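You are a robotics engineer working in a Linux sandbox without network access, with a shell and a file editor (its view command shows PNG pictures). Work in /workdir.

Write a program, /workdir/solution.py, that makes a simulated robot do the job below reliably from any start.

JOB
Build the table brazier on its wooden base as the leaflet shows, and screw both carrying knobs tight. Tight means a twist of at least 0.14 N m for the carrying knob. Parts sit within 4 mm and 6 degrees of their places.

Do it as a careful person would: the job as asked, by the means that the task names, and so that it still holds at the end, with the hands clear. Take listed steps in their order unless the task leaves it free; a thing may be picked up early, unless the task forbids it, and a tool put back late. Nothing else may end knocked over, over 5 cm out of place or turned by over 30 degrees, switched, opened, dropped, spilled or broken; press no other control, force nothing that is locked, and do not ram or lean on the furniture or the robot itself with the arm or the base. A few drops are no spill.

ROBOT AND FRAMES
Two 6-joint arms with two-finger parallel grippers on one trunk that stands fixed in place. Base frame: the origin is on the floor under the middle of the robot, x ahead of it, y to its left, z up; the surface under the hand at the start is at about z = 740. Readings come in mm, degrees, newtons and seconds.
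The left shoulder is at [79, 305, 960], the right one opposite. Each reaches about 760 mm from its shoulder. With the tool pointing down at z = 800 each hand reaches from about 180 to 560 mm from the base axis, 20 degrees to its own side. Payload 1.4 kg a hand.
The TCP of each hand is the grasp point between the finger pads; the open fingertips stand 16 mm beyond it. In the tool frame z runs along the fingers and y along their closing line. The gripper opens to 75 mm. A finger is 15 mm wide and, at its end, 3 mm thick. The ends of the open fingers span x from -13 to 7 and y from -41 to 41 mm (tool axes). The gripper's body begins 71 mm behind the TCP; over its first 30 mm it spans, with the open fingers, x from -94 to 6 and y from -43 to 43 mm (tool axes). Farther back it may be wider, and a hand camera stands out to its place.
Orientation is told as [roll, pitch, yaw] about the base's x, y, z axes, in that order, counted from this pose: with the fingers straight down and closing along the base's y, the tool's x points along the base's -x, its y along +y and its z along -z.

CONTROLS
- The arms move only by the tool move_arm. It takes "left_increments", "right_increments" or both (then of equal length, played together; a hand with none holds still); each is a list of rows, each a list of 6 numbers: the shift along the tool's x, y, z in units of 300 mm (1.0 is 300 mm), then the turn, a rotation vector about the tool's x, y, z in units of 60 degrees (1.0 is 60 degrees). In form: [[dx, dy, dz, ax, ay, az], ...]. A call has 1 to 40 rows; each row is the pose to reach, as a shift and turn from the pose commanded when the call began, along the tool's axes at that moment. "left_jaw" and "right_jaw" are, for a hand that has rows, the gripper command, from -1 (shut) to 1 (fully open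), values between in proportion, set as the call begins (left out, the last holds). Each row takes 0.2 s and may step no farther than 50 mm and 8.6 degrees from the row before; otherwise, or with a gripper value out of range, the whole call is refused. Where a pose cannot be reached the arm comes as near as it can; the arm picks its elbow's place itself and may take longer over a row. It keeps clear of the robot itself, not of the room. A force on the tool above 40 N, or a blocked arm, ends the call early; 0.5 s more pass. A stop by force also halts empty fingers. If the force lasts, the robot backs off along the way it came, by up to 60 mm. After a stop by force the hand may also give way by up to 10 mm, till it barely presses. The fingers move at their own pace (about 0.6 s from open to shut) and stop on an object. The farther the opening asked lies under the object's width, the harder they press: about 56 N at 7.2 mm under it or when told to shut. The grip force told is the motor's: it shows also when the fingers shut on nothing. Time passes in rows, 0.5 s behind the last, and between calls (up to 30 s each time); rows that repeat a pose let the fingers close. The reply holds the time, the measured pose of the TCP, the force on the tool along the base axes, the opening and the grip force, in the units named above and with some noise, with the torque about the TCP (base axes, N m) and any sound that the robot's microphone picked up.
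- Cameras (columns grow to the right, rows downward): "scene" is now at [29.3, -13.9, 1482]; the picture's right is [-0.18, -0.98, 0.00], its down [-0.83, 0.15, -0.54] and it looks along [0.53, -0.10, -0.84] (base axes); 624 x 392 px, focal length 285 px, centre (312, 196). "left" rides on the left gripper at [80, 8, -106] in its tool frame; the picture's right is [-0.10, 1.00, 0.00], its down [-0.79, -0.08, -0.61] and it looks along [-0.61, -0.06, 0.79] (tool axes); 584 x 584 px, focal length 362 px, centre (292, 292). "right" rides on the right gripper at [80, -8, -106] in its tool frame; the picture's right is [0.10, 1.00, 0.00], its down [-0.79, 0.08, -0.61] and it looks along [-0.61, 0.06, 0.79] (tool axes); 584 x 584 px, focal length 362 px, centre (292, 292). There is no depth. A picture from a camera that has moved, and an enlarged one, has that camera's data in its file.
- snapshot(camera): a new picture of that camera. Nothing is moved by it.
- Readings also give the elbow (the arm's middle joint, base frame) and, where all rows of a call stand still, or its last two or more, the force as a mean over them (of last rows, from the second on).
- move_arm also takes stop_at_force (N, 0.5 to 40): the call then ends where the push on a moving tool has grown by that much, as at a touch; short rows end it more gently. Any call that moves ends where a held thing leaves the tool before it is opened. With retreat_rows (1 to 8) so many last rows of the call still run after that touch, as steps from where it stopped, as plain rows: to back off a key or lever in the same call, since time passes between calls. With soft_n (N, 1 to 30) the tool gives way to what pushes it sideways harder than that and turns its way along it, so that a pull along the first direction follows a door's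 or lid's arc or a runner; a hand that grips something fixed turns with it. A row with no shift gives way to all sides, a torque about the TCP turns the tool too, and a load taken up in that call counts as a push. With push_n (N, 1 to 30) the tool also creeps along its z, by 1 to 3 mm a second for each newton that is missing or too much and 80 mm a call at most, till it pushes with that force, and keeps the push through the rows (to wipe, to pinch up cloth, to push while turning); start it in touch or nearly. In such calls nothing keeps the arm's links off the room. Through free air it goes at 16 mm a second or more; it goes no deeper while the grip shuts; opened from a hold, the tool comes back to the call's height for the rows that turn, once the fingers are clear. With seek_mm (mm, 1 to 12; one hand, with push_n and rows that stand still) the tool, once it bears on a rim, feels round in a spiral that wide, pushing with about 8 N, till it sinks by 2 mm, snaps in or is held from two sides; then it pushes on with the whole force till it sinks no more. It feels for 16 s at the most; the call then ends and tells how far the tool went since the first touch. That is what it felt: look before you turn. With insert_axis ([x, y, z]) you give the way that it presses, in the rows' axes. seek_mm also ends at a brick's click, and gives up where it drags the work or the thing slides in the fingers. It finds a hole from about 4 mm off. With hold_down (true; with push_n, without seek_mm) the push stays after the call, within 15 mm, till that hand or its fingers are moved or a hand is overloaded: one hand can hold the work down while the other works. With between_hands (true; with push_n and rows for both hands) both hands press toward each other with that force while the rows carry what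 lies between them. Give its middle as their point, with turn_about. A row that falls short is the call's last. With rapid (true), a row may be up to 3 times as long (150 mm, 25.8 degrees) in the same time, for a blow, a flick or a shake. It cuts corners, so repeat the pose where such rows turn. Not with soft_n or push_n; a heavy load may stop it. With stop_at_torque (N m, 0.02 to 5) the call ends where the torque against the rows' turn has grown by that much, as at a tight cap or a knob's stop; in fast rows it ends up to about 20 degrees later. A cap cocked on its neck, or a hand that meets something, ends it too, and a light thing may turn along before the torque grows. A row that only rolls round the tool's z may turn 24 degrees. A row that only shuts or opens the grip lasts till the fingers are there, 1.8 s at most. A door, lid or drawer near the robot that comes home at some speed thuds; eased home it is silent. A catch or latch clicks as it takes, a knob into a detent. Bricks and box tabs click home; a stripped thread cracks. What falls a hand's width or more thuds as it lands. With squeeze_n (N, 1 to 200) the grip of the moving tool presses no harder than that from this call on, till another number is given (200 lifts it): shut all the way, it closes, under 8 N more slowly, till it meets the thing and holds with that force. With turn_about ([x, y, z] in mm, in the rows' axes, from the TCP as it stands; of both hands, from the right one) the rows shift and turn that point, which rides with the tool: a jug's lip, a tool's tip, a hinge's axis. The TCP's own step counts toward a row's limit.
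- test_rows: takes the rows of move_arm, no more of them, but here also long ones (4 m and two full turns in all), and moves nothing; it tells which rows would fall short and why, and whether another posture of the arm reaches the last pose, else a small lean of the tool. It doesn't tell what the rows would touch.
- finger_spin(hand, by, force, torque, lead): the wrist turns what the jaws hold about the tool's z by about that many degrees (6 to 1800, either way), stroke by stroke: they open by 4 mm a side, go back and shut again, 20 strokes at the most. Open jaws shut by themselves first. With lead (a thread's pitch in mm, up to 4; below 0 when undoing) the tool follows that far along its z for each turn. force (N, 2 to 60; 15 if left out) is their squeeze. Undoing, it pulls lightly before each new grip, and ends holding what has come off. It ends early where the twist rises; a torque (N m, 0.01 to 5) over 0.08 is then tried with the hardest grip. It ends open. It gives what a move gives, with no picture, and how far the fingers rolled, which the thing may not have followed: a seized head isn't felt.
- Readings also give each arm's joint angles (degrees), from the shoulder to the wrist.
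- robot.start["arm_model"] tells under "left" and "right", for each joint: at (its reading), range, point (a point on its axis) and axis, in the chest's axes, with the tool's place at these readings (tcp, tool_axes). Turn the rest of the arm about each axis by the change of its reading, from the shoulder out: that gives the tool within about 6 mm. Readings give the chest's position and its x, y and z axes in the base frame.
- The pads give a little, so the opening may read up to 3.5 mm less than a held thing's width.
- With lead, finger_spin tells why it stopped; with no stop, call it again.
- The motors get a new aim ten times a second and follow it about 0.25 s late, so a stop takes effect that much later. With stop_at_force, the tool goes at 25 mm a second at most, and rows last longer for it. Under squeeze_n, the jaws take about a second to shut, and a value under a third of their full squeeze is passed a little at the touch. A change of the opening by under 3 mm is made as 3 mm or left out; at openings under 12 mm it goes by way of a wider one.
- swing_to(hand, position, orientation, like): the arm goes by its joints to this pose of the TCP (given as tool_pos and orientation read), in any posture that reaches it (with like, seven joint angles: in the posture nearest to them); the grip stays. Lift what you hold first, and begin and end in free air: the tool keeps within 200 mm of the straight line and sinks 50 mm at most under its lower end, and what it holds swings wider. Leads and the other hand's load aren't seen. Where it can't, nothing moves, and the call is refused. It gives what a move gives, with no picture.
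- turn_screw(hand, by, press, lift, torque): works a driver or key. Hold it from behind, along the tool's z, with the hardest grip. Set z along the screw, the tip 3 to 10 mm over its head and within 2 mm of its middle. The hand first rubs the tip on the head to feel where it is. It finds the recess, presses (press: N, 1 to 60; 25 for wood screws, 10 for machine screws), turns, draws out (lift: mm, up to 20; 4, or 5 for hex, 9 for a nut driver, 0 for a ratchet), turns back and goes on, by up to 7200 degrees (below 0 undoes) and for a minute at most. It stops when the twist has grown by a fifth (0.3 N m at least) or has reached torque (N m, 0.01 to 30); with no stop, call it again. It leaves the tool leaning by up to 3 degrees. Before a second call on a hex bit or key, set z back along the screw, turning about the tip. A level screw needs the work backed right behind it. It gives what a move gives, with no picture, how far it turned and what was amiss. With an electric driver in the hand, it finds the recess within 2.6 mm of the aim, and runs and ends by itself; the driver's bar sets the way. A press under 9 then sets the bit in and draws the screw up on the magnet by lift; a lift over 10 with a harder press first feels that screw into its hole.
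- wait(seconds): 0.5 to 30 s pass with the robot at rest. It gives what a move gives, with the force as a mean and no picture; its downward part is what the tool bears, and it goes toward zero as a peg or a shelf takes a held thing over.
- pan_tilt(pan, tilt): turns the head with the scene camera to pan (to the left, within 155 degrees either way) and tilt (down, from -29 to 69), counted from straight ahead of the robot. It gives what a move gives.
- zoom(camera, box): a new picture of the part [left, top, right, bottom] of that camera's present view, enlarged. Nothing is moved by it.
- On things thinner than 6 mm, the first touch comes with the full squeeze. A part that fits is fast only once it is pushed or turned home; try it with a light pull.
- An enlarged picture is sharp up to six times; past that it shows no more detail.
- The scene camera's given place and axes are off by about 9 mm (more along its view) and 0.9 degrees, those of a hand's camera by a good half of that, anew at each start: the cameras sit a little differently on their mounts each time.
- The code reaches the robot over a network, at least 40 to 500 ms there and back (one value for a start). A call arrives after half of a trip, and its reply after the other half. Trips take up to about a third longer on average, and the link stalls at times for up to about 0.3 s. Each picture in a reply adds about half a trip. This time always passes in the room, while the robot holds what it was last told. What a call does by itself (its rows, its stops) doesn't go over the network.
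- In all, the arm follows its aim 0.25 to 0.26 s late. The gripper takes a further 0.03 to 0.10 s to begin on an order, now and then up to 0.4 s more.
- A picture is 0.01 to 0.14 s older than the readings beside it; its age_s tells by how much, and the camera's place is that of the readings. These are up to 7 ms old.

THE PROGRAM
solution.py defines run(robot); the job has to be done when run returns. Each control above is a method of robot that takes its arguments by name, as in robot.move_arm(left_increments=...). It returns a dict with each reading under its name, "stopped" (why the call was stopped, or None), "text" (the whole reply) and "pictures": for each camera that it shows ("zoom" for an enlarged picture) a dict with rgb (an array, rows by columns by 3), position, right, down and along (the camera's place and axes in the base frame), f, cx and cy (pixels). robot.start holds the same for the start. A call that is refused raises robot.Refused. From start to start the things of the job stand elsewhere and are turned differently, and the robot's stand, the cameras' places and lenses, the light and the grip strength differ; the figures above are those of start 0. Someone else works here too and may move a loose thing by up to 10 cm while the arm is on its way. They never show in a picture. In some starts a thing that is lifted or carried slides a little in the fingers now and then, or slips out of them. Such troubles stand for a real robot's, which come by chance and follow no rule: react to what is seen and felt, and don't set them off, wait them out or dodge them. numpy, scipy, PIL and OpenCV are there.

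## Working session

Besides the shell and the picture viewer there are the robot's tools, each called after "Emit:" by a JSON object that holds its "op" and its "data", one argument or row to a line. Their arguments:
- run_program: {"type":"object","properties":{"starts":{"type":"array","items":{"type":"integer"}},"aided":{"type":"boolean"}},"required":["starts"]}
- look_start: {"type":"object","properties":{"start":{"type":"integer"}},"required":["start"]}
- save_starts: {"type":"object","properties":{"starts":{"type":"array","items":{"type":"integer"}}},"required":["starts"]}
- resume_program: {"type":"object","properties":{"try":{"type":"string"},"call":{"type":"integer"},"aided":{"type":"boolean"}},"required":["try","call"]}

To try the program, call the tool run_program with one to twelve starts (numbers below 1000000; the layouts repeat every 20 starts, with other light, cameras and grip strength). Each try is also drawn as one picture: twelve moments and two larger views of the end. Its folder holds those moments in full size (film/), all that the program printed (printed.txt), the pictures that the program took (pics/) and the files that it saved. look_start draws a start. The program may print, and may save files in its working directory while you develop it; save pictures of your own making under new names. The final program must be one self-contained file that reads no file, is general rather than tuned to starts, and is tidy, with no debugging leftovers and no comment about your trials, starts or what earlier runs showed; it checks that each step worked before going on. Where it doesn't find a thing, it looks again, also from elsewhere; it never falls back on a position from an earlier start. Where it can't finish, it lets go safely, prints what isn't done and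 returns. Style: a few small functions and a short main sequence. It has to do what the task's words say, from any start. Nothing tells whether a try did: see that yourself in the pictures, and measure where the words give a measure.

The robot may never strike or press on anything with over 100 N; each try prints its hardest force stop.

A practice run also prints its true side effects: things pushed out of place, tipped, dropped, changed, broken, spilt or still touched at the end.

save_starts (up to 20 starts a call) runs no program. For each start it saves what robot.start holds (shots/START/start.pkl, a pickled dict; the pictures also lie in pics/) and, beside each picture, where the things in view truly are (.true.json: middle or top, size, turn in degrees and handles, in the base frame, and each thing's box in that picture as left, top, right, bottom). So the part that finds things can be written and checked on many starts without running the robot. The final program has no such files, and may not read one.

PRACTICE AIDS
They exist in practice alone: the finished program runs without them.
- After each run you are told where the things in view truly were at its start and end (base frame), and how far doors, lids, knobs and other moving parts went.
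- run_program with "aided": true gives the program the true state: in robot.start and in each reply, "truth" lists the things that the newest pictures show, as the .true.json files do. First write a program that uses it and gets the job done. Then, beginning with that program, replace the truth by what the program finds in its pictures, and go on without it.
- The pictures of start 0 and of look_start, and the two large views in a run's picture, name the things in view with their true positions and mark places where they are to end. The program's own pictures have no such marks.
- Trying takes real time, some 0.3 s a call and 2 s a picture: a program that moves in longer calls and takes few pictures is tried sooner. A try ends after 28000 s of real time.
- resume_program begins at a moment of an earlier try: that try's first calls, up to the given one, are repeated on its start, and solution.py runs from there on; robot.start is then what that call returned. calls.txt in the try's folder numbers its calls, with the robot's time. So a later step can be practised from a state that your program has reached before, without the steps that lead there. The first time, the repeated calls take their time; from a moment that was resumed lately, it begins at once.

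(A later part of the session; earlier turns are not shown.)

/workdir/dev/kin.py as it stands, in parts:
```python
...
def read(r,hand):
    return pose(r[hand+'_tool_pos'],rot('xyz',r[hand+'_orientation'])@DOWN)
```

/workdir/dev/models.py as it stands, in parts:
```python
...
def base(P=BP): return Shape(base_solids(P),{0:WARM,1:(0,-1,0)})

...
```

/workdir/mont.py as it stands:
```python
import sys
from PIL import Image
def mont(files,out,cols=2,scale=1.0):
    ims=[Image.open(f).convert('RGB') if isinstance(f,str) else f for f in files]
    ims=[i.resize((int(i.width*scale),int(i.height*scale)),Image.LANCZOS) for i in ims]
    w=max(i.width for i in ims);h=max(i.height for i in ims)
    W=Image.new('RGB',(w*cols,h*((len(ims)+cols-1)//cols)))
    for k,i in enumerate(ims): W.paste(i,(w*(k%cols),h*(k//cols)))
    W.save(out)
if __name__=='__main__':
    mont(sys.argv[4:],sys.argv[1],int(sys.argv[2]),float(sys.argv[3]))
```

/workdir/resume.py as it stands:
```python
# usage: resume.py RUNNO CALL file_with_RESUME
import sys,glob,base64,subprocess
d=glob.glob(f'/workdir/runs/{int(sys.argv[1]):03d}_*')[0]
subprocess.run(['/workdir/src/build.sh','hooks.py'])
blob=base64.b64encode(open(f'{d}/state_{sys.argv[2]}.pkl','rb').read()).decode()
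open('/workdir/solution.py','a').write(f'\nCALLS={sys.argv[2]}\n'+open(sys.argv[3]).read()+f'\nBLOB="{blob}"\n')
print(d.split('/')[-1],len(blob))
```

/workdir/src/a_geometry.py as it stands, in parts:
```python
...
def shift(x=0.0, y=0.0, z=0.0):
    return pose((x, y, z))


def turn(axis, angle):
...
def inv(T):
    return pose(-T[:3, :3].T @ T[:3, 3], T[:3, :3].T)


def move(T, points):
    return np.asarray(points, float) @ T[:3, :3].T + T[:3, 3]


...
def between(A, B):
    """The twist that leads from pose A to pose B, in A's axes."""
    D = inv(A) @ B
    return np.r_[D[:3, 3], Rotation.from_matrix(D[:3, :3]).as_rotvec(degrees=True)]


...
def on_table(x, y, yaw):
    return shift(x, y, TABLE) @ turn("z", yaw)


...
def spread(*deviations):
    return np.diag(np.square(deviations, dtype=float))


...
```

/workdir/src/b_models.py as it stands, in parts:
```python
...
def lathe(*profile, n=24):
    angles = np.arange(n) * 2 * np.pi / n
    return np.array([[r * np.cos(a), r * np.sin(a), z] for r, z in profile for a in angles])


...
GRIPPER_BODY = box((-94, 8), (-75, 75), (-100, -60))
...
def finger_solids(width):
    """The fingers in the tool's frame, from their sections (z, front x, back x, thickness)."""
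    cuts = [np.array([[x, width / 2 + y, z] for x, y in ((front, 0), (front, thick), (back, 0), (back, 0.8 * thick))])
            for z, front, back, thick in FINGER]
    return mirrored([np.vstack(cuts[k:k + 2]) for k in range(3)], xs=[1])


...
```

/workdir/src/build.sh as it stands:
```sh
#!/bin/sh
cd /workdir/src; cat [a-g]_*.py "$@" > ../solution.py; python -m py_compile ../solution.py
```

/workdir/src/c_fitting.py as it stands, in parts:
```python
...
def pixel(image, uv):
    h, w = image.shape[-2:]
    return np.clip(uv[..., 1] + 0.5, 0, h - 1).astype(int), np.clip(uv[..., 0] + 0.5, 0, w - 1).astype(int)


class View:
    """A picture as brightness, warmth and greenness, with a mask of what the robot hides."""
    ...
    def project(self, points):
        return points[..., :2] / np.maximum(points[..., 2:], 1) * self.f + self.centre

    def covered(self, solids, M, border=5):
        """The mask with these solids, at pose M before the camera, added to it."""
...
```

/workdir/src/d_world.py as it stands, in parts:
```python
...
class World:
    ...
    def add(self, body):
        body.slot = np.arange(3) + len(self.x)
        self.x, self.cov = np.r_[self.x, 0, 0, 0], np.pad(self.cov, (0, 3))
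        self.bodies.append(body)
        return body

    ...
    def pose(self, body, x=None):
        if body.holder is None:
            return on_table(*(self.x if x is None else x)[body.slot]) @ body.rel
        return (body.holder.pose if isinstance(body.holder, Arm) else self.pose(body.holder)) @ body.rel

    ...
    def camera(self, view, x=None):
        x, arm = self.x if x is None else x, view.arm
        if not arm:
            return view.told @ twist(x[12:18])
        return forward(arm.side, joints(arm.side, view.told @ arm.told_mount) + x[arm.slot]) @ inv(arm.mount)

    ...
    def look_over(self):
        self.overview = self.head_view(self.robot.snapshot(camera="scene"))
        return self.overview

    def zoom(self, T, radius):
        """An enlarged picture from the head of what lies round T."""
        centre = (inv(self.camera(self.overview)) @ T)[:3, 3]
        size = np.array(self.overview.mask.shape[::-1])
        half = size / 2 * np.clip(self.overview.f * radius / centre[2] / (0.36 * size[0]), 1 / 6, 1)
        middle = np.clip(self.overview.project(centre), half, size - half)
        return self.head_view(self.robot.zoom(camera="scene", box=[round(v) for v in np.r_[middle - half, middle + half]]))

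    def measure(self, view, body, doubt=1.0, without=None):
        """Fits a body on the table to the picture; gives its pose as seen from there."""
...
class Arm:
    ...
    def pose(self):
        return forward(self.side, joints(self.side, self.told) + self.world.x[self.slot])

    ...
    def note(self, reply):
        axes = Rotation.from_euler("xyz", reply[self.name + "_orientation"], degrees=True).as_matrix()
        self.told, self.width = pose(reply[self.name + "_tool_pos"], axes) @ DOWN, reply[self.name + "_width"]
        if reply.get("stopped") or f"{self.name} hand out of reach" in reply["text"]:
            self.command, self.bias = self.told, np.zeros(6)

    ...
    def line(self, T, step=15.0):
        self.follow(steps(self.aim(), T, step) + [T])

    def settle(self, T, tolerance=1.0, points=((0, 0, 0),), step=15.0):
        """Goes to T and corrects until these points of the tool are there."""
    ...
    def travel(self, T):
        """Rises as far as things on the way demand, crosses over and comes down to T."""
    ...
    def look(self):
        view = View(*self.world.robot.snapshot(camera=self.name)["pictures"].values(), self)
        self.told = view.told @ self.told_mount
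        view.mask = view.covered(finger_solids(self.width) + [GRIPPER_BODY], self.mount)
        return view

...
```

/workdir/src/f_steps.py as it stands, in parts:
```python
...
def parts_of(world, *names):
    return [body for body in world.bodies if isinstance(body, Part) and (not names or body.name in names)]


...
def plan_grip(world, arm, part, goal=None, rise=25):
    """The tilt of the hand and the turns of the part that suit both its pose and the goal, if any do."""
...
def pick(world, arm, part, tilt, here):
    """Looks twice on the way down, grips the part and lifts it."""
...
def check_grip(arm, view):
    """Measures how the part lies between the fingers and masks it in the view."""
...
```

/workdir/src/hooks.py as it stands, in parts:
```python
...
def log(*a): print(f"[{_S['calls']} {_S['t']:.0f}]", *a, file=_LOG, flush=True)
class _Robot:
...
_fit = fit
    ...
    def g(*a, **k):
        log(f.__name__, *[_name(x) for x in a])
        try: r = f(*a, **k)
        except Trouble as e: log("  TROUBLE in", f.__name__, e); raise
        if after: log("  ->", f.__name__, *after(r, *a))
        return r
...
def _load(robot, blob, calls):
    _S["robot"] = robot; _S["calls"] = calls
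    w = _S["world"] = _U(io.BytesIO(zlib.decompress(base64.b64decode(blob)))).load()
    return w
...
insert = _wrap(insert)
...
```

View /workdir/tmp/m.png

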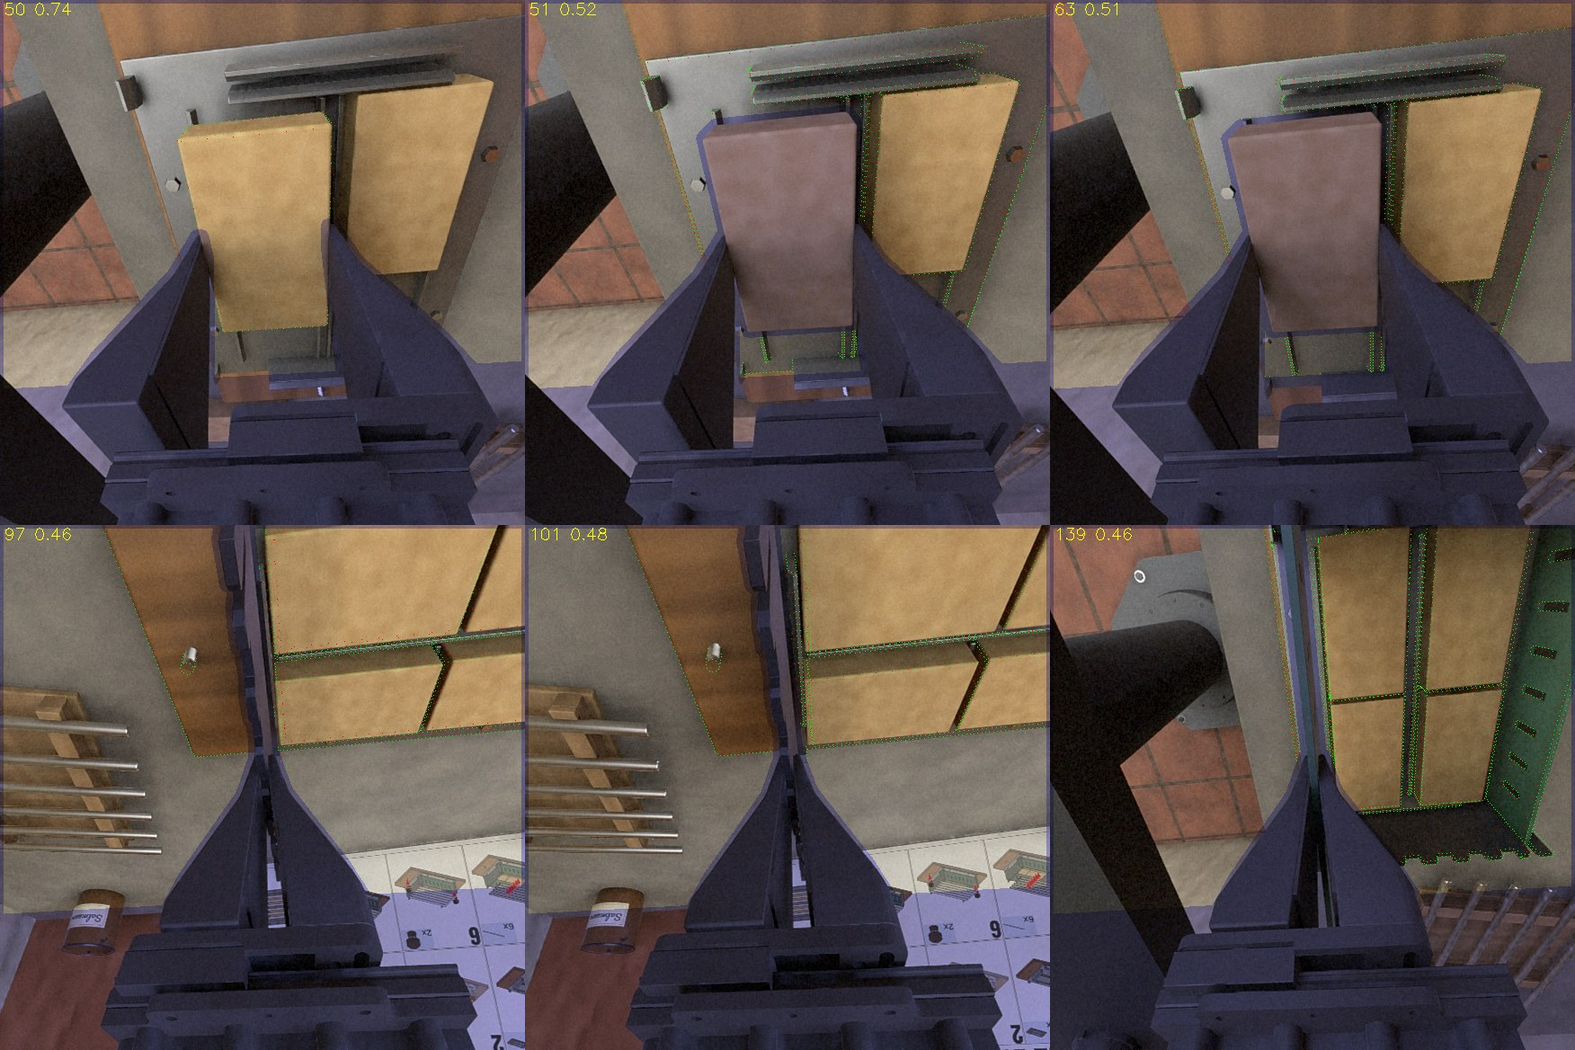

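```bash
cd /workdir/runs/011*; python - <<'EOF'
from PIL import Image
ims=[Image.open(f'f{n:03d}.jpg') for n in (88,89,97,101)]
out=Image.new('RGB',(1600,1400))
for k,(im,b) in enumerate(zip(ims,[(60,20,584,480),(60,20,584,480),(90,0,490,350),(90,0,490,350)])):
    out.paste(im.crop(b).resize((800,700),Image.LANCZOS),(k%2*800,k//2*700))
out.save('/workdir/tmp/m.png')
EOF
```

```text
(no output)
```

View /workdir/tmp/m.png

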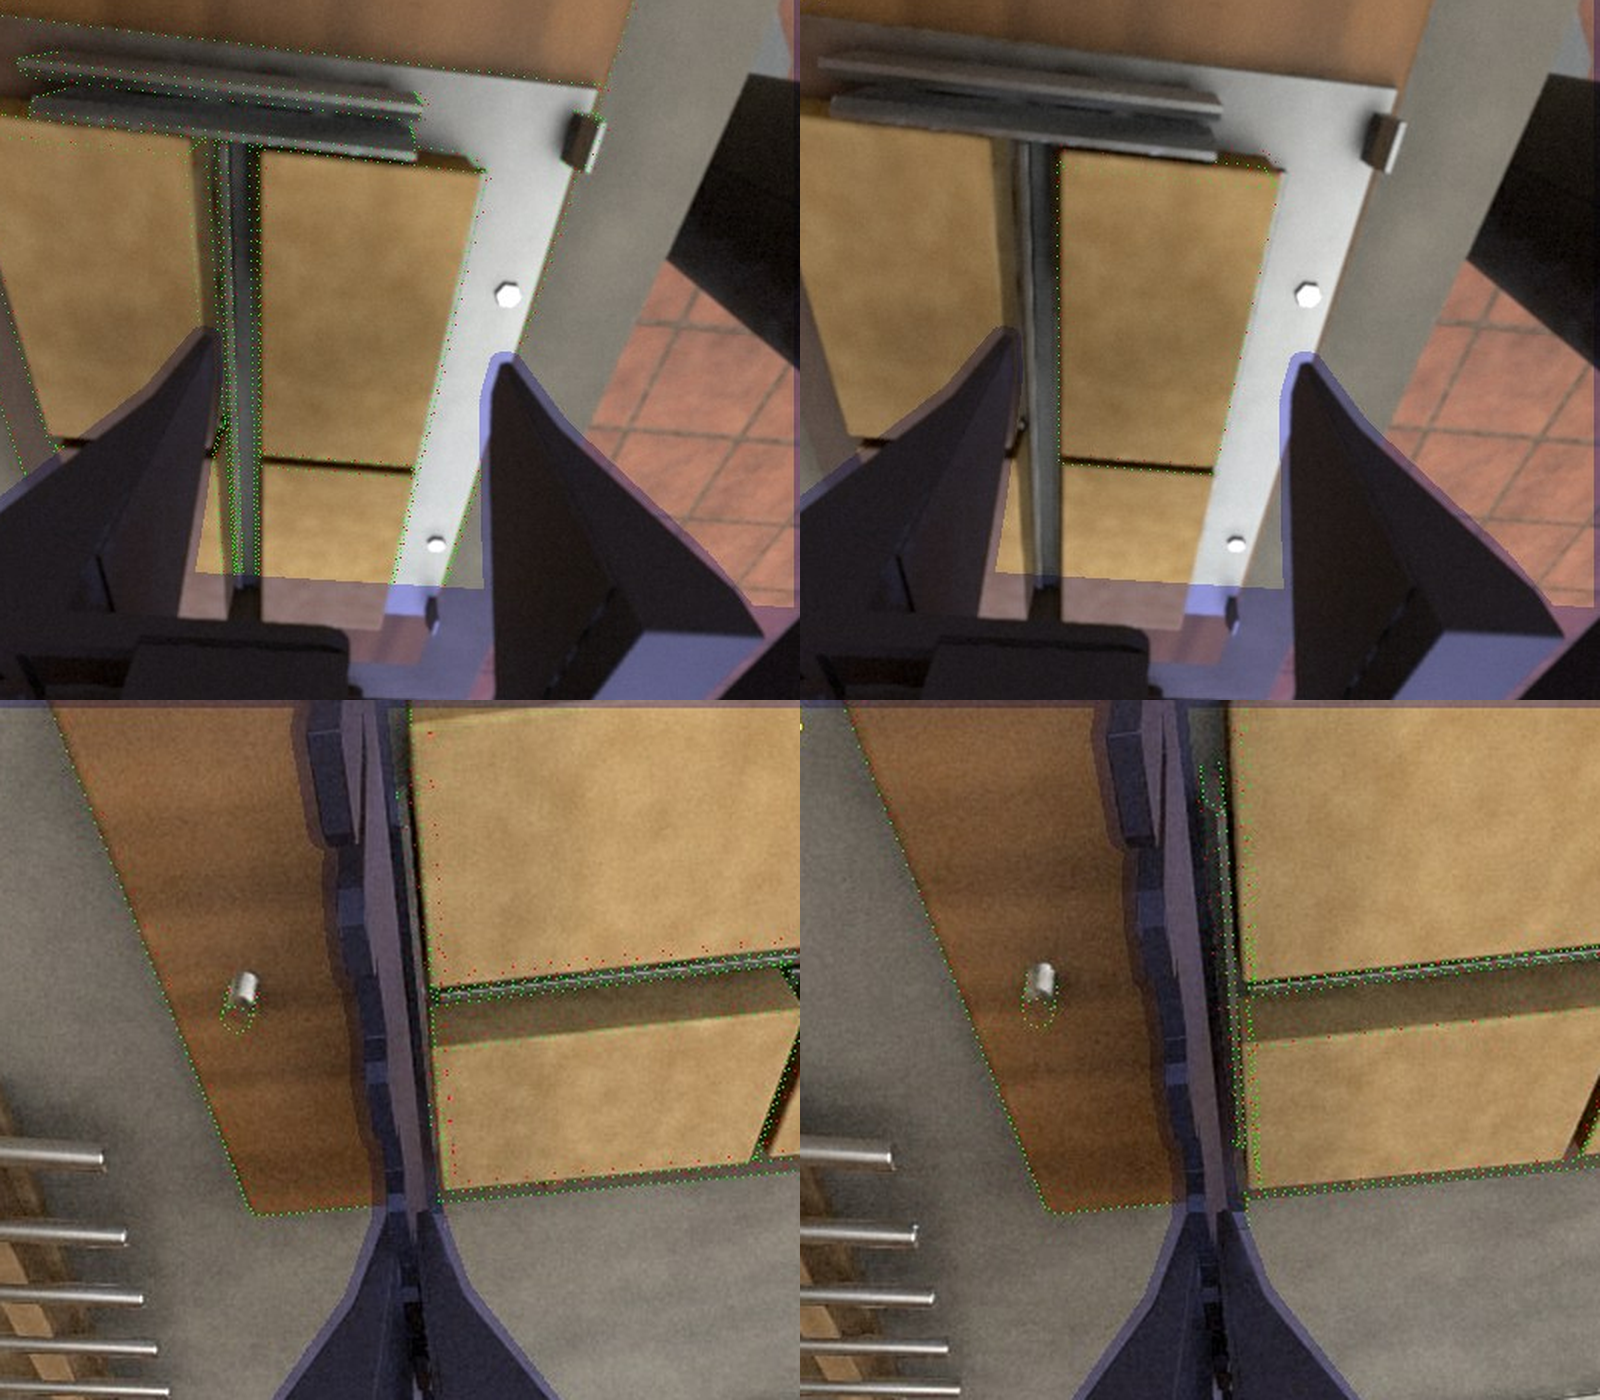

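```bash
cd /workdir/runs/011*; grep -E "fit (9|1[0-9]|2[0-9]|3[0-7]) " log.txt | cut -c1-110; python /workdir/mont.py /workdir/tmp/m.png 4 0.75 f019.jpg f020.jpg f022.jpg f023.jpg f024.jpg f026.jpg f033.jpg f036.jpg
```

```text
[21 25]    fit 9 n=18 share 0.64 w 1921 d [ 0.6  0.5  8.1 -0.6  0.1 -0.2] sd [0.1 0.3 0.4 0.1 0.1 0.1] 0.5s
[22 25]    fit 10 n=61 share 0.65 w 1786 d [  0.8 -11.3   0.3   0.4  -0.1  -1.2] sd [0.1 0.3 0.3 0.1 0.1 0. ] 
[23 25]    fit 11 n=9 share 0.53 w 1425 d [ 0.9 15.3 -2.6  0.3  0.3  1.6] sd [0.1 0.4 0.5 0.1 0.1 0.1] 0.4s
[24 25]    fit 12 n=1 share 0.75 w 245 d [-2.3  0.2  0.2  0.   0.  -6. ] sd [0.3 0.2 0.7 0.1 0.1 0.2] 0.3s
[25 25]    fit 13 n=1 share 0.75 w 244 d [ -0.8   1.2  -0.1   0.    0.  -12.3] sd [0.2 0.3 0.6 0.1 0.1 0.2] 0.
[26 25]    fit 14 n=1 share 0.75 w 249 d [ 5.3  2.6 -0.   0.  -0.  -6.7] sd [0.3 0.3 0.7 0.1 0.1 0.2] 0.3s
[27 25]    fit 15 n=1 share 0.69 w 253 d [-0.1 15.5 -0.3 -0.  -0.   1.6] sd [0.1 0.5 0.7 0.1 0.1 0.2] 0.3s
[28 25]    fit 16 n=2 share 0.68 w 242 d [ 2.3  2.6  0.   0.  -0.  -0.2] sd [0.3 0.3 0.7 0.1 0.1 2.9] 0.3s
[29 25]    fit 17 n=2 share 0.68 w 224 d [ 2.5  1.1  0.  -0.  -0.  -0.4] sd [0.3 0.1 0.7 0.1 0.1 2.8] 0.2s
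[31 39]    fit 18 n=18 share 0.62 w 1348 d [ 8.6 24.6  8.7  2.3 -0.9  1.3] sd [0.1 0.2 0.2 0.1 0.1 0.1] 0.5s
[33 45]    fit 19 n=18 share 0.60 w 1343 d [-0.3  2.8  1.1  0.2  0.4  0.1] sd [0.1 0.1 0.2 0.2 0.1 0.1] 0.5s
[35 55]    fit 20 n=18 share 0.59 w 1372 d [ 2.7 -1.8 -0.2 -0.5 -0.5  0.1] sd [0.1 0.2 0.1 0.1 0.1 0.1] 0.5s
[37 64]    fit 21 n=18 share 0.64 w 1404 d [-1.8  1.3 -0.4 -0.1  0.2 -0.1] sd [0.1 0.1 0.2 0.1 0.1 0. ] 0.5s
[40 78]    fit 22 n=18 share 0.63 w 1376 d [-6.  13.3  6.8  1.2  2.2 -3.3] sd [0.1 0.2 0.2 0.1 0.1 0. ] 0.5s
[42 84]    fit 23 n=18 share 0.59 w 1056 d [ 2.1  0.3  0.2  0.  -0.3 -0.3] sd [0.1 0.1 0.3 0.2 0.1 0.1] 0.5s
[44 93]    fit 24 n=18 share 0.59 w 1424 d [-3.9 -0.6  1.1 -0.4  0.4  0.1] sd [0.1 0.2 0.1 0.1 0.1 0.1] 0.5s
[46 101]    fit 25 n=18 share 0.61 w 1167 d [ 1.9  0.5 -0.7  0.3 -0.1 -0.1] sd [0.1 0.2 0.3 0.2 0.1 0.1] 0.5s
[50 118]    fit 26 n=1 share 0.67 w 219 d [ 0.8 -1.1  1.6 -0.   0.3 -0.3] sd [0.2 0.2 0.4 0.4 0.4 0.2] 0.3s
[52 120]    fit 27 n=1 share 0.68 w 221 d [ 0.1 -0.7  1.   0.   0.2 -0.1] sd [0.2 0.2 0.3 0.4 0.3 0.2] 0.3s
[61 137]    fit 28 n=1 share 0.73 w 84 d [ 1.2 -0.   6.5 -0.  -2.7 -0. ] sd [0.2 0.1 0.4 0.3 0.4 0.2] 0.2s
[69 147]    fit 29 n=1 share 0.70 w 220 d [-1.6 -0.1 -1.  -0.   0.5  0.1] sd [0.2 0.2 0.3 0.4 0.3 0.2] 0.3s
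[73 164]    fit 30 n=2 share 0.69 w 217 d [-1.7  1.7 -0.6  0.2 -0.1  0.2] sd [0.4 0.2 0.8 0.4 0.4 2.8] 0.3s
[75 166]    fit 31 n=2 share 0.66 w 228 d [ 0.1  0.7 -0.3  0.2 -0.1 -0. ] sd [0.3 0.2 0.6 0.4 0.4 2.4] 0.3s
[84 184]    fit 32 n=2 share 0.65 w 91 d [-0.3  0.1 -0.5 -0.1  0.2 -0. ] sd [0.5 0.2 0.7 0.3 0.6 0.3] 0.2s
[91 193]    fit 33 n=2 share 0.64 w 231 d [-0.5  0.5 -0.1 -0.2 -0.  -0. ] sd [0.4 0.2 0.6 0.4 0.4 1.6] 0.3s
[94 202]    fit 34 n=18 share 0.62 w 1198 d [ 1.  -0.8 -0.3 -0.2 -0.   0.2] sd [0.1 0.1 0.2 0.1 0.1 0. ] 0.5s
[101 218]    fit 35 n=18 share 0.58 w 1169 d [-2.3 -0.3 -0.6  0.1 -0.1  0. ] sd [0.1 0.1 0.2 0.1 0.1 0. ] 0.5s
[114 239]    fit 36 n=18 share 0.61 w 1117 d [ 1.3  3.5 -0.7 -0.3 -0.3 -0. ] sd [0.1 0.1 0.1 0.1 0.1 0. ] 0.5s
[117 243]    fit 37 n=18 share 0.57 w 1126 d [-1.4  2.1 -0.5 -0.  -0.   0. ] sd [0.1 0.1 0.2 0.1 0.1 0. ] 0.5s
```

View /workdir/tmp/m.png

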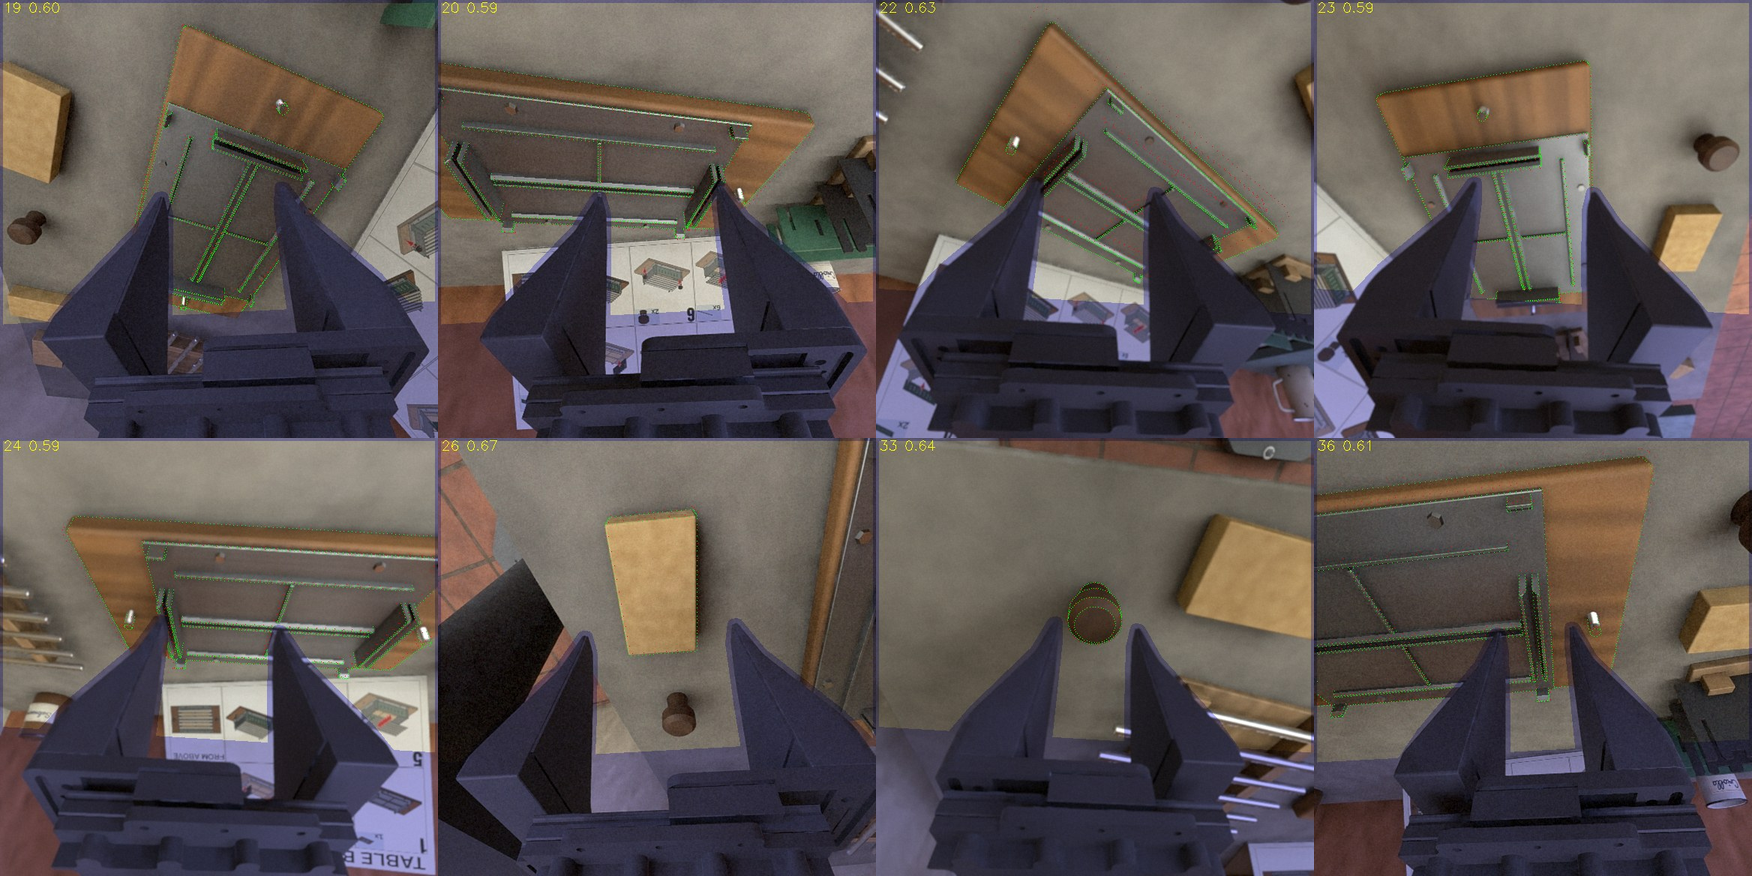

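```bash
cd /workdir; ls runs/011*/pics | head -30 | tr '\n' ' '; cat runs/011*/pics/031_left.json; cat > dev/off.py <<'EOF'
# offline access to the dev build: g = namespace, load(run, call) -> world, pic(run, call)
import runpy, os, glob, json, base64, subprocess, numpy as np
from PIL import Image
os.chdir('/workdir/tmp')
src=''.join(open(f).read() for f in sorted(glob.glob('/workdir/src/[a-g]_*.py'))+['/workdir/src/hooks.py'])
open('/workdir/tmp/offsol.py','w').write(src)
import sys; sys.path.insert(0,'/workdir/tmp')
import offsol as g
from offsol import *
def rundir(run,start=None): return glob.glob(f'/workdir/runs/{run:03d}_start{"*" if start is None else start}')[0]
def load(run,call,start=None): return g._load(None,base64.b64encode(open(f'{rundir(run,start)}/state_{call}.pkl','rb').read()),call)
def pic(run,call,start=None):
    f=glob.glob(f'{rundir(run,start)}/pics/{call:03d}_*.png')[0]
    d=json.load(open(f[:-4]+'.json')); d['rgb']=np.array(Image.open(f).convert('RGB')); d['name']=f.split('_')[-1][:-4]
    return d
def view_of(w,run,call,start=None,width=75):
    p=pic(run,call,start); arm={'left':w.arms[1],'right':w.arms[-1]}.get(p['name'])
    v=View(p,arm)
    if arm:
        arm.told=v.told@arm.told_mount; arm.width=width
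        v.mask=v.covered(finger_solids(width)+[GRIPPER_BODY],arm.mount)
    return v
EOF
```

```text
000_left.json 000_left.png 000_right.json 000_right.png 000_scene.json 000_scene.png 005_left.json 005_left.png 007_left.json 007_left.png 009_left.json 009_left.png 012_left.json 012_left.png 016_right.json 016_right.png 018_right.json 018_right.png 020_right.json 020_right.png 023_right.json 023_right.png 024_scene.json 024_scene.png 025_zoom.json 025_zoom.png 026_zoom.json 026_zoom.png 027_zoom.json 027_zoom.png cat: 'runs/011*/pics/031_left.json': No such file or directory
```

```bash
cd /workdir; ls runs/011*/pics/*.png | sed 's/.*\///' | tr '\n' ' ' | cut -c1-900; echo; cat runs/011*/pics/005_left.json; echo; grep -nE "snapshot|zoom" runs/011*/calls.txt | head -30 | cut -d: -f2 | tr '\n' ';'
```

```text
000_left.png 000_right.png 000_scene.png 005_left.png 007_left.png 009_left.png 012_left.png 016_right.png 018_right.png 020_right.png 023_right.png 024_scene.png 025_zoom.png 026_zoom.png 027_zoom.png 028_zoom.png 029_zoom.png 030_zoom.png 032_zoom.png 033_zoom.png 034_zoom.png 037_left.png 040_left.png 043_left.png 046_left.png 051_right.png 054_right.png 057_right.png 060_right.png 066_left.png 068_left.png 079_left.png 088_left.png 094_right.png 096_right.png 107_right.png 114_right.png 118_left.png 127_right.png 141_left.png 145_right.png 150_left.png 152_left.png 162_left.png 166_left.png 178_left.png 181_left.png 184_left.png 193_left.png 199_left.png 215_left.png 218_left.png 231_left.png 234_left.png 249_left.png 253_left.png 265_left.png 269_right.png 271_right.png 280_right.png 285_right.png 299_right.png 304_right.png 306_right.png 315_right.png 321_right.png 335_right.png 33

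{"position": [170.1, 459.2, 1056.2], "right": [-0.2471, 0.969, 0.0004], "down": [0.7689, 0.1957, 0.6087], "along": [0.5897, 0.1508, -0.7934], "f": 362.5, "cx": 292.0, "cy": 292.0, "age_s": 0.026}
4 6.1 s snapshot;6 8.6 s snapshot;8 10.7 s snapshot;10 12.9 s snapshot;13 18.3 s snapshot;15 20.6 s snapshot;17 22.7 s snapshot;19 24.8 s snapshot;20 25.3 s snapshot;21 25.9 s zoom;22 26.9 s zoom;23 28.2 s zoom;24 29.2 s zoom;25 30.0 s zoom;26 30.8 s zoom;27 31.6 s zoom;28 32.2 s zoom;29 32.8 s zoom;31 39.0 s snapshot;33 45.6 s snapshot;35 55.1 s snapshot;37 63.9 s snapshot;40 78.2 s snapshot;42 84.4 s snapshot;44 93.2 s snapshot;46 100.9 s snapshot;50 117.8 s snapshot;52 120.0 s snapshot;61 137.3 s snapshot;69 147.4 s snapshot;
```

```bash
cd /workdir; python - <<'EOF'
s=open('dev/off.py').read()
s=s.replace("""    f=glob.glob(f'{rundir(run,start)}/pics/{call:03d}_*.png')[0]
""","""    d=rundir(run,start); calls=[int(l.split()[0]) for l in open(d+'/calls.txt') if l.split()[-1] in('snapshot','zoom')]
    fs=sorted((f for f in glob.glob(d+'/pics/*.png') if not os.path.basename(f).startswith('000')),key=lambda f:int(os.path.basename(f).split('_')[0]))
    f=fs[calls.index(call)-len(calls)]
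""")
open('dev/off.py','w').write(s)
EOF
cat > tmp/t1.py <<'EOF'
import sys; sys.path.insert(0,'/workdir/dev')
from off import *
w=load(11,117); g.SAVE=False
B0=on_table(533,36,-97); B1=w.pose(w.base)
tiles=[]
for call,B in ((31,B0),(33,B0),(35,B0),(37,B0),(40,B0),(42,B0),(44,B0),(46,B0),(94,B0),(101,B0),(114,B1),(117,B1)):
    v=view_of(w,11,call)
    M,_,sh=g._fit(v,w.base.shape,inv(w.camera(v))@B,spread(8,8,4,1,1,1),v.mask)
    for u in (-150,150):
        c=v.project(move(M,[(u,0,30)]))[0]
        if (c<20).any() or (c>564).any() or v.mask[pixel(v.mask,c)]: continue
        x0,y0=(c-24).astype(int); im=np.array(Image.fromarray(v.rgb).crop((x0,y0,x0+48,y0+48)).resize((288,288),Image.BICUBIC))
        im=np.uint8(255*(im/255)**.7)
        for z,col in ((22,(255,0,0)),(38,(0,255,0))):
            for p in v.project(move(M,lathe((4,z))+(u,0,0))): cv2.circle(im,tuple(((p+.5-(x0,y0))*6).astype(int).tolist()),1,col,-1)
        for d,col in (((8,0,22),(255,255,0)),((0,8,22),(0,255,255))):
            p=v.project(move(M,np.array([(u,0,22),np.add(d,(u,0,0))]))); p=((p+.5-(x0,y0))*6).astype(int); cv2.line(im,tuple(p[0].tolist()),tuple(p[1].tolist()),col,1)
        cv2.putText(im,f'{call} {u} {sh:.2f}',(3,15),0,.5,(255,255,255)); tiles.append(im)
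while len(tiles)%5: tiles.append(0*tiles[0])
Image.fromarray(np.vstack([np.hstack(tiles[k:k+5]) for k in range(0,len(tiles),5)])).save('m.png')
EOF
python tmp/t1.py
```

```text
(no output)
```

View /workdir/tmp/m.png

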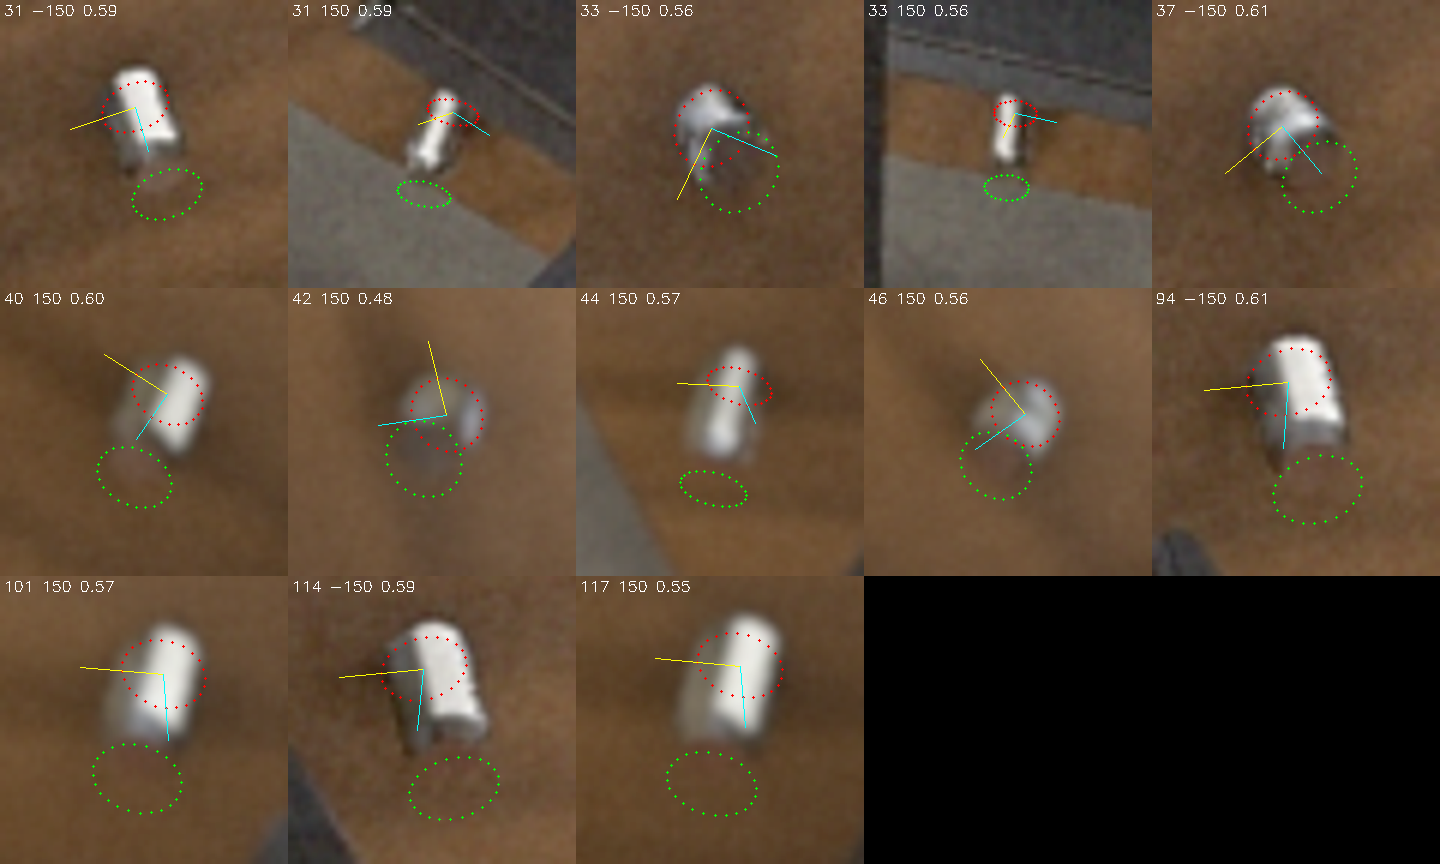

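```bash
cd /workdir; cat > tmp/r1.py <<'EOF'
def RESUME(w):
    robot = w.robot
    for p in parts_of(w)[:7]: p.rel = min((p.place @ S for S in p.turns), key=lambda T: norm(between(T, p.rel)))
    arm = w.arms[1]; knob = parts_of(w, "carrying knob")[0]
    plan = plan_grip(w, arm, knob); pick(w, arm, knob, *plan[:2])
    def tool(seat, h, yaw):
        K = pose(seat[:3, 3]) @ shift(z=h) @ turn("z", yaw)
        return K @ inv(knob.rel)
    seat = w.pose(w.base) @ knob.place
    arm.travel(tool(seat, 35, 90))
    for h in (24, 20):
        view = check_grip(arm, arm.look()); seat = w.measure(view, w.base) @ knob.place
        arm.settle(tool(seat, h, 90), 0.7, move(knob.rel, [(0, 0, 0)]))
    def show(tag):
        r = _S["reply"]
        log(tag, "knob", move(inv(seat), (arm.pose @ knob.rel)[None, :3, 3])[0], "lag", between(arm.command, arm.told), "F", r["left_wrist_force"], "T", r["left_wrist_torque"], "w", r["left_width"], r["left_grip_force"])
    for h in (16, 12, 8, 4, 0):
        arm.line(tool(seat, h, 90), 2); show(f"h {h}")
    v = check_grip(arm, arm.look()); s2 = w.measure(v, w.base) @ knob.place
    log("seen", move(inv(s2), (arm.pose @ knob.rel)[None, :3, 3])[0])
    w.look_over(); w.zoom(seat, 60)
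    r = robot.move_arm(left_increments=[[0] * 6] * 2, push_n=5, seek_mm=4); log(r["text"]); arm.note(r); show("seek")
    w.zoom(seat, 60)
    for k in range(5):
        r = robot.finger_spin(hand="left", by=360, force=15, torque=0.2, lead=1.5); log(r["text"]); arm.note(r); show("spin")
        w.zoom(seat, 60)
        if "rose" in r["text"] or "tight" in r["text"]: break
EOF
python resume.py 11 502 tmp/r1.py
```

```text
011_start33 181984
```

Emit:
{"op": "resume_program", "data": {
  "try": "011_start33",
  "call": 502
}}

```text
start 33: the program ran to its end; ended at 1049 s after 39 calls; force stops 0; side effects: none; picture: runs/012_start33/film.png
truly, at the start (base frame, mm): brazier base middle [540.0, 36.0, 763.0], turned -97.0 degrees; firebrick middle [348.0, 450.0, 751.0], turned 139.0 degrees; firebrick middle [336.0, 105.0, 751.0], turned -103.0 degrees; firebrick middle [310.0, -198.0, 751.0], turned -6.0 degrees; firebrick middle [300.0, -346.0, 751.0], turned -97.0 degrees; notched end plate middle [506.0, 364.0, 792.0], turned -82.0 degrees; side plate middle [597.0, 377.0, 781.0], turned -82.0 degrees; notched end plate middle [551.0, 370.0, 792.0], turned -82.0 degrees; side plate middle [642.0, 383.0, 781.0], turned -82.0 degrees; grill bar middle [418.0, -300.0, 767.0], turned -103.0 degrees; grill bar middle [457.0, -309.0, 767.0], turned -103.0 degrees; grill bar middle [496.0, -318.0, 767.0], turned -103.0 degrees; grill bar middle [535.0, -327.0, 767.0], turned -103.0 degrees; grill bar middle [574.0, -336.0, 767.0], turned -103.0 degrees; grill bar middle [613.0, -345.0, 767.0], turned -103.0 degrees; carrying knob middle [334.0, 275.0, 758.0], turned 90.0 degrees
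truly, at the end (base frame, mm): brazier base middle [394.0, 28.0, 763.0], turned -90.0 degrees; firebrick middle [429.0, 78.0, 775.0], turned 90.0 degrees; firebrick middle [359.0, 79.0, 775.0], turned -90.0 degrees; firebrick middle [430.0, -23.0, 775.0], turned 90.0 degrees; firebrick middle [359.0, -22.0, 775.0], turned 90.0 degrees; notched end plate middle [393.0, -78.0, 806.0], turned -1.0 degrees; side plate middle [469.0, 27.0, 805.0], turned -90.0 degrees; notched end plate middle [395.0, 133.0, 806.0], turned 0.0 degrees; side plate middle [579.0, 373.0, 781.0], turned -91.0 degrees; grill bar middle [418.0, -300.0, 767.0], turned -103.0 degrees; grill bar middle [457.0, -309.0, 767.0], turned -103.0 degrees; grill bar middle [496.0, -318.0, 767.0], turned -103.0 degrees; grill bar middle [535.0, -327.0, 767.0], turned -103.0 degrees; grill bar middle [574.0, -336.0, 767.0], turned -103.0 degrees; grill bar middle [613.0, -345.0, 767.0], turned -103.0 degrees; carrying knob middle [439.0, 195.0, 778.0], turned 7.0 degrees
```

```bash
cd /workdir/runs/012*; cut -c1-420 log.txt | grep -vE "^(left|right|chest|head|time)" | head -70; ls pics | grep png | tr '\n' ' '
```

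```text
[502 0] pick  left carrying knob 0 [0. 0. 0. 0.]
[505 964]    fit 1 n=2 share 0.68 w 218 d [-1.8  0.5 -0.7  0.1  0.   0.2] sd [0.4 0.2 0.8 0.4 0.4 2.8] 0.4s
[507 966]    fit 2 n=2 share 0.67 w 230 d [ 0.2 -0.  -0.8  0.1  0.1  0.2] sd [0.3 0.2 0.6 0.3 0.3 2.3] 0.4s
[510 971]    settle 2 err [-0.3 -0.2 -1.2  0.1 -0.1  0.2] bias [ 1.1  0.8  2.  -0.1  0.1 -0.2] q [ -5.  21. 109.  47.  -1.  -7.]
[511 972]    settle 1 err [-0.4 -0.4 -0.7  0.1 -0.1  0.2] bias [ 1.1  0.8  2.  -0.1  0.1 -0.2] q [ -5.  25. 111.  41.  -1.  -7.]
[513 976]    settle 1 err [ 1.9 -0.5  3.7 -0.1  0.4  0.1] bias [ 1.1  0.8  2.  -0.1  0.1 -0.2] q [ -5.  21. 109.  48.  -1.  -7.]
[513 976]   -> pick 30.4 [  0.4   0.  -36.    0.   -0.1   0. ]
[515 981]    fit 3 n=2 share 0.60 w 94 d [-0.1 -0.1  0.1 -0.   0.2 -0. ] sd [0.5 0.2 0.7 0.3 0.6 0.3] 0.3s
[515 981]    fit 4 n=55 share 0.49 w 743 d [ 2.1 -2.4  1.1 -0.3 -0.6 -0.5] sd [0.1 0.1 0.2 0.1 0.1 0.1] 0.8s
[518 985]    settle 3 err [ 0.2  0.2  0.4 -0.2 -0.1 -0. ] bias [-0.2  0.8  2.4 -0.1 -0.  -0.2] q [ -14.   23.  100.   54.   -1. -106.]
[519 985]    fit 5 n=2 share 0.54 w 94 d [-0.  -0.   0.1 -0.   0.   0. ] sd [0.5 0.2 0.8 0.3 0.6 0.3] 0.3s
[519 985]    fit 6 n=55 share 0.47 w 705 d [ 0.9 -1.4  1.2 -0.2 -0.6 -0.4] sd [0.1 0.1 0.2 0.1 0.1 0.1] 0.7s
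[521 989]    settle 2 err [ 0.6 -0.1  0.2 -0.2 -0.1 -0.1] bias [-0.9  0.8  2.3  0.   0.  -0.1] q [ -14.   23.  101.   53.   -1. -106.]
[522 990] h 16 knob [ 0.8  0.6 16.1] lag [ 1.6 -1.5 -2.3 -0.1 -0.1 -0. ] F [0.4, -1.2, 1.0] T [0.01, 0.03, 0.03] w 30.4 60.0
[523 991] h 12 knob [ 0.5  0.1 12.4] lag [ 1.4 -0.9 -2.7 -0.  -0.1 -0. ] F [-0.3, -1.1, 1.1] T [0.01, 0.04, 0.03] w 30.4 59.9
[524 993] h 8 knob [ 0.9  0.7 10.9] lag [ 1.7 -1.5 -5.2  0.1 -0.  -0. ] F [0.1, -0.9, 3.0] T [0.11, 0.07, 0.0] w 30.4 60.6
[525 994] h 4 knob [ 1.1  0.7 10.5] lag [ 1.9 -1.7 -8.8  0.1 -0.   0.1] F [0.7, 0.2, 5.3] T [0.21, 0.17, 0.01] w 30.4 60.1
[526 996] h 0 knob [ 0.8  1.1 10.4] lag [  1.6  -2.2 -12.7   0.1  -0.   -0. ] F [-0.5, 0.1, 8.5] T [0.21, 0.22, 0.01] w 30.4 60.1
[527 996]    fit 7 n=2 share 0.40 w 93 d [ 0.2 -0.  -0.2  0.  -0.2  0. ] sd [0.6 0.2 0.9 0.3 0.8 0.3] 0.3s
[527 996]    fit 8 n=55 share 0.46 w 654 d [ 0.5 -0.9  0.4 -0.2 -0.6 -0.2] sd [0.1 0.1 0.2 0.1 0.1 0.1] 0.9s
[527 996] seen [ 2.1  0.7 11.4]
[530 1015] time_s: 1014.8
the left tool went since the first touch: [0.3, 0.1, 0.2]
[530 1015] seek knob [ 2.2  2.2 10.5] lag [  1.5  -2.6 -12.9   1.2   1.9   0.8] F [5.0, -1.2, 9.4] T [0.16, 0.34, 0.13] w 30.4 60.3
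[532 1038] STOP the grip shut on nothing
[532 1038] time_s: 1038.4
fingers rolled: 134.0
strokes: 2
stopped: the grip shut on nothing
[532 1038] spin knob [-22.2  43.1  15.7] lag [0. 0. 0. 0. 0. 0.] F [1.2, 0.2, -0.2] T [0.02, 0.01, 0.04] w 0.0 45.9
[534 1041] STOP the jaws are shut, and hold nothing
[534 1041] time_s: 1040.9
fingers rolled: 0.0
strokes: 0
stopped: the jaws are shut, and hold nothing
[534 1041] spin knob [-22.2  43.1  15.7] lag [0. 0. 0. 0. 0. 0.] F [0.8, -0.3, 0.6] T [0.04, -0.04, 0.04] w 0.0 45.4
[536 1043] STOP the jaws are shut, and hold nothing
[536 1043] time_s: 1043.4
fingers rolled: 0.0
strokes: 0
stopped: the jaws are shut, and hold nothing
[536 1043] spin knob [-22.2  43.1  15.7] lag [0. 0. 0. 0. 0. 0.] F [1.1, -0.5, 0.0] T [-0.01, 0.01, 0.02] w 0.0 46.1
[538 1046] STOP the jaws are shut, and hold nothing
[538 1046] time_s: 1045.9
fingers rolled: 0.0
strokes: 0
stopped: the jaws are shut, and hold nothing
[538 1046] spin knob [-22.2  43.1  15.7] lag [0. 0. 0. 0. 0. 0.] F [0.5, -1.2, 0.3] T [0.03, -0.02, 0.02] w 0.0 45.8
[540 1048] STOP the jaws are shut, and hold nothing
[540 1048] time_s: 1048.5
fingers rolled: 0.0
strokes: 0
stopped: the jaws are shut, and hold nothing
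[540 1048] spin knob [-22.2  43.   15.7] lag [0. 0. 0. 0. 0. 0.] F [0.3, 0.1, -0.3] T [0.01, 0.0, 0.04] w 0.0 46.0
[541 1048] cpu 5.579424216
555_left.png 559_left.png 561_left.png 569_left.png 573_left.png 581_left.png 582_scene.png 583_zoom.png 585_zoom.png 587_zoom.png 589_zoom.png 591_zoom.png 593_zoom.png 595_zoom.png 
```

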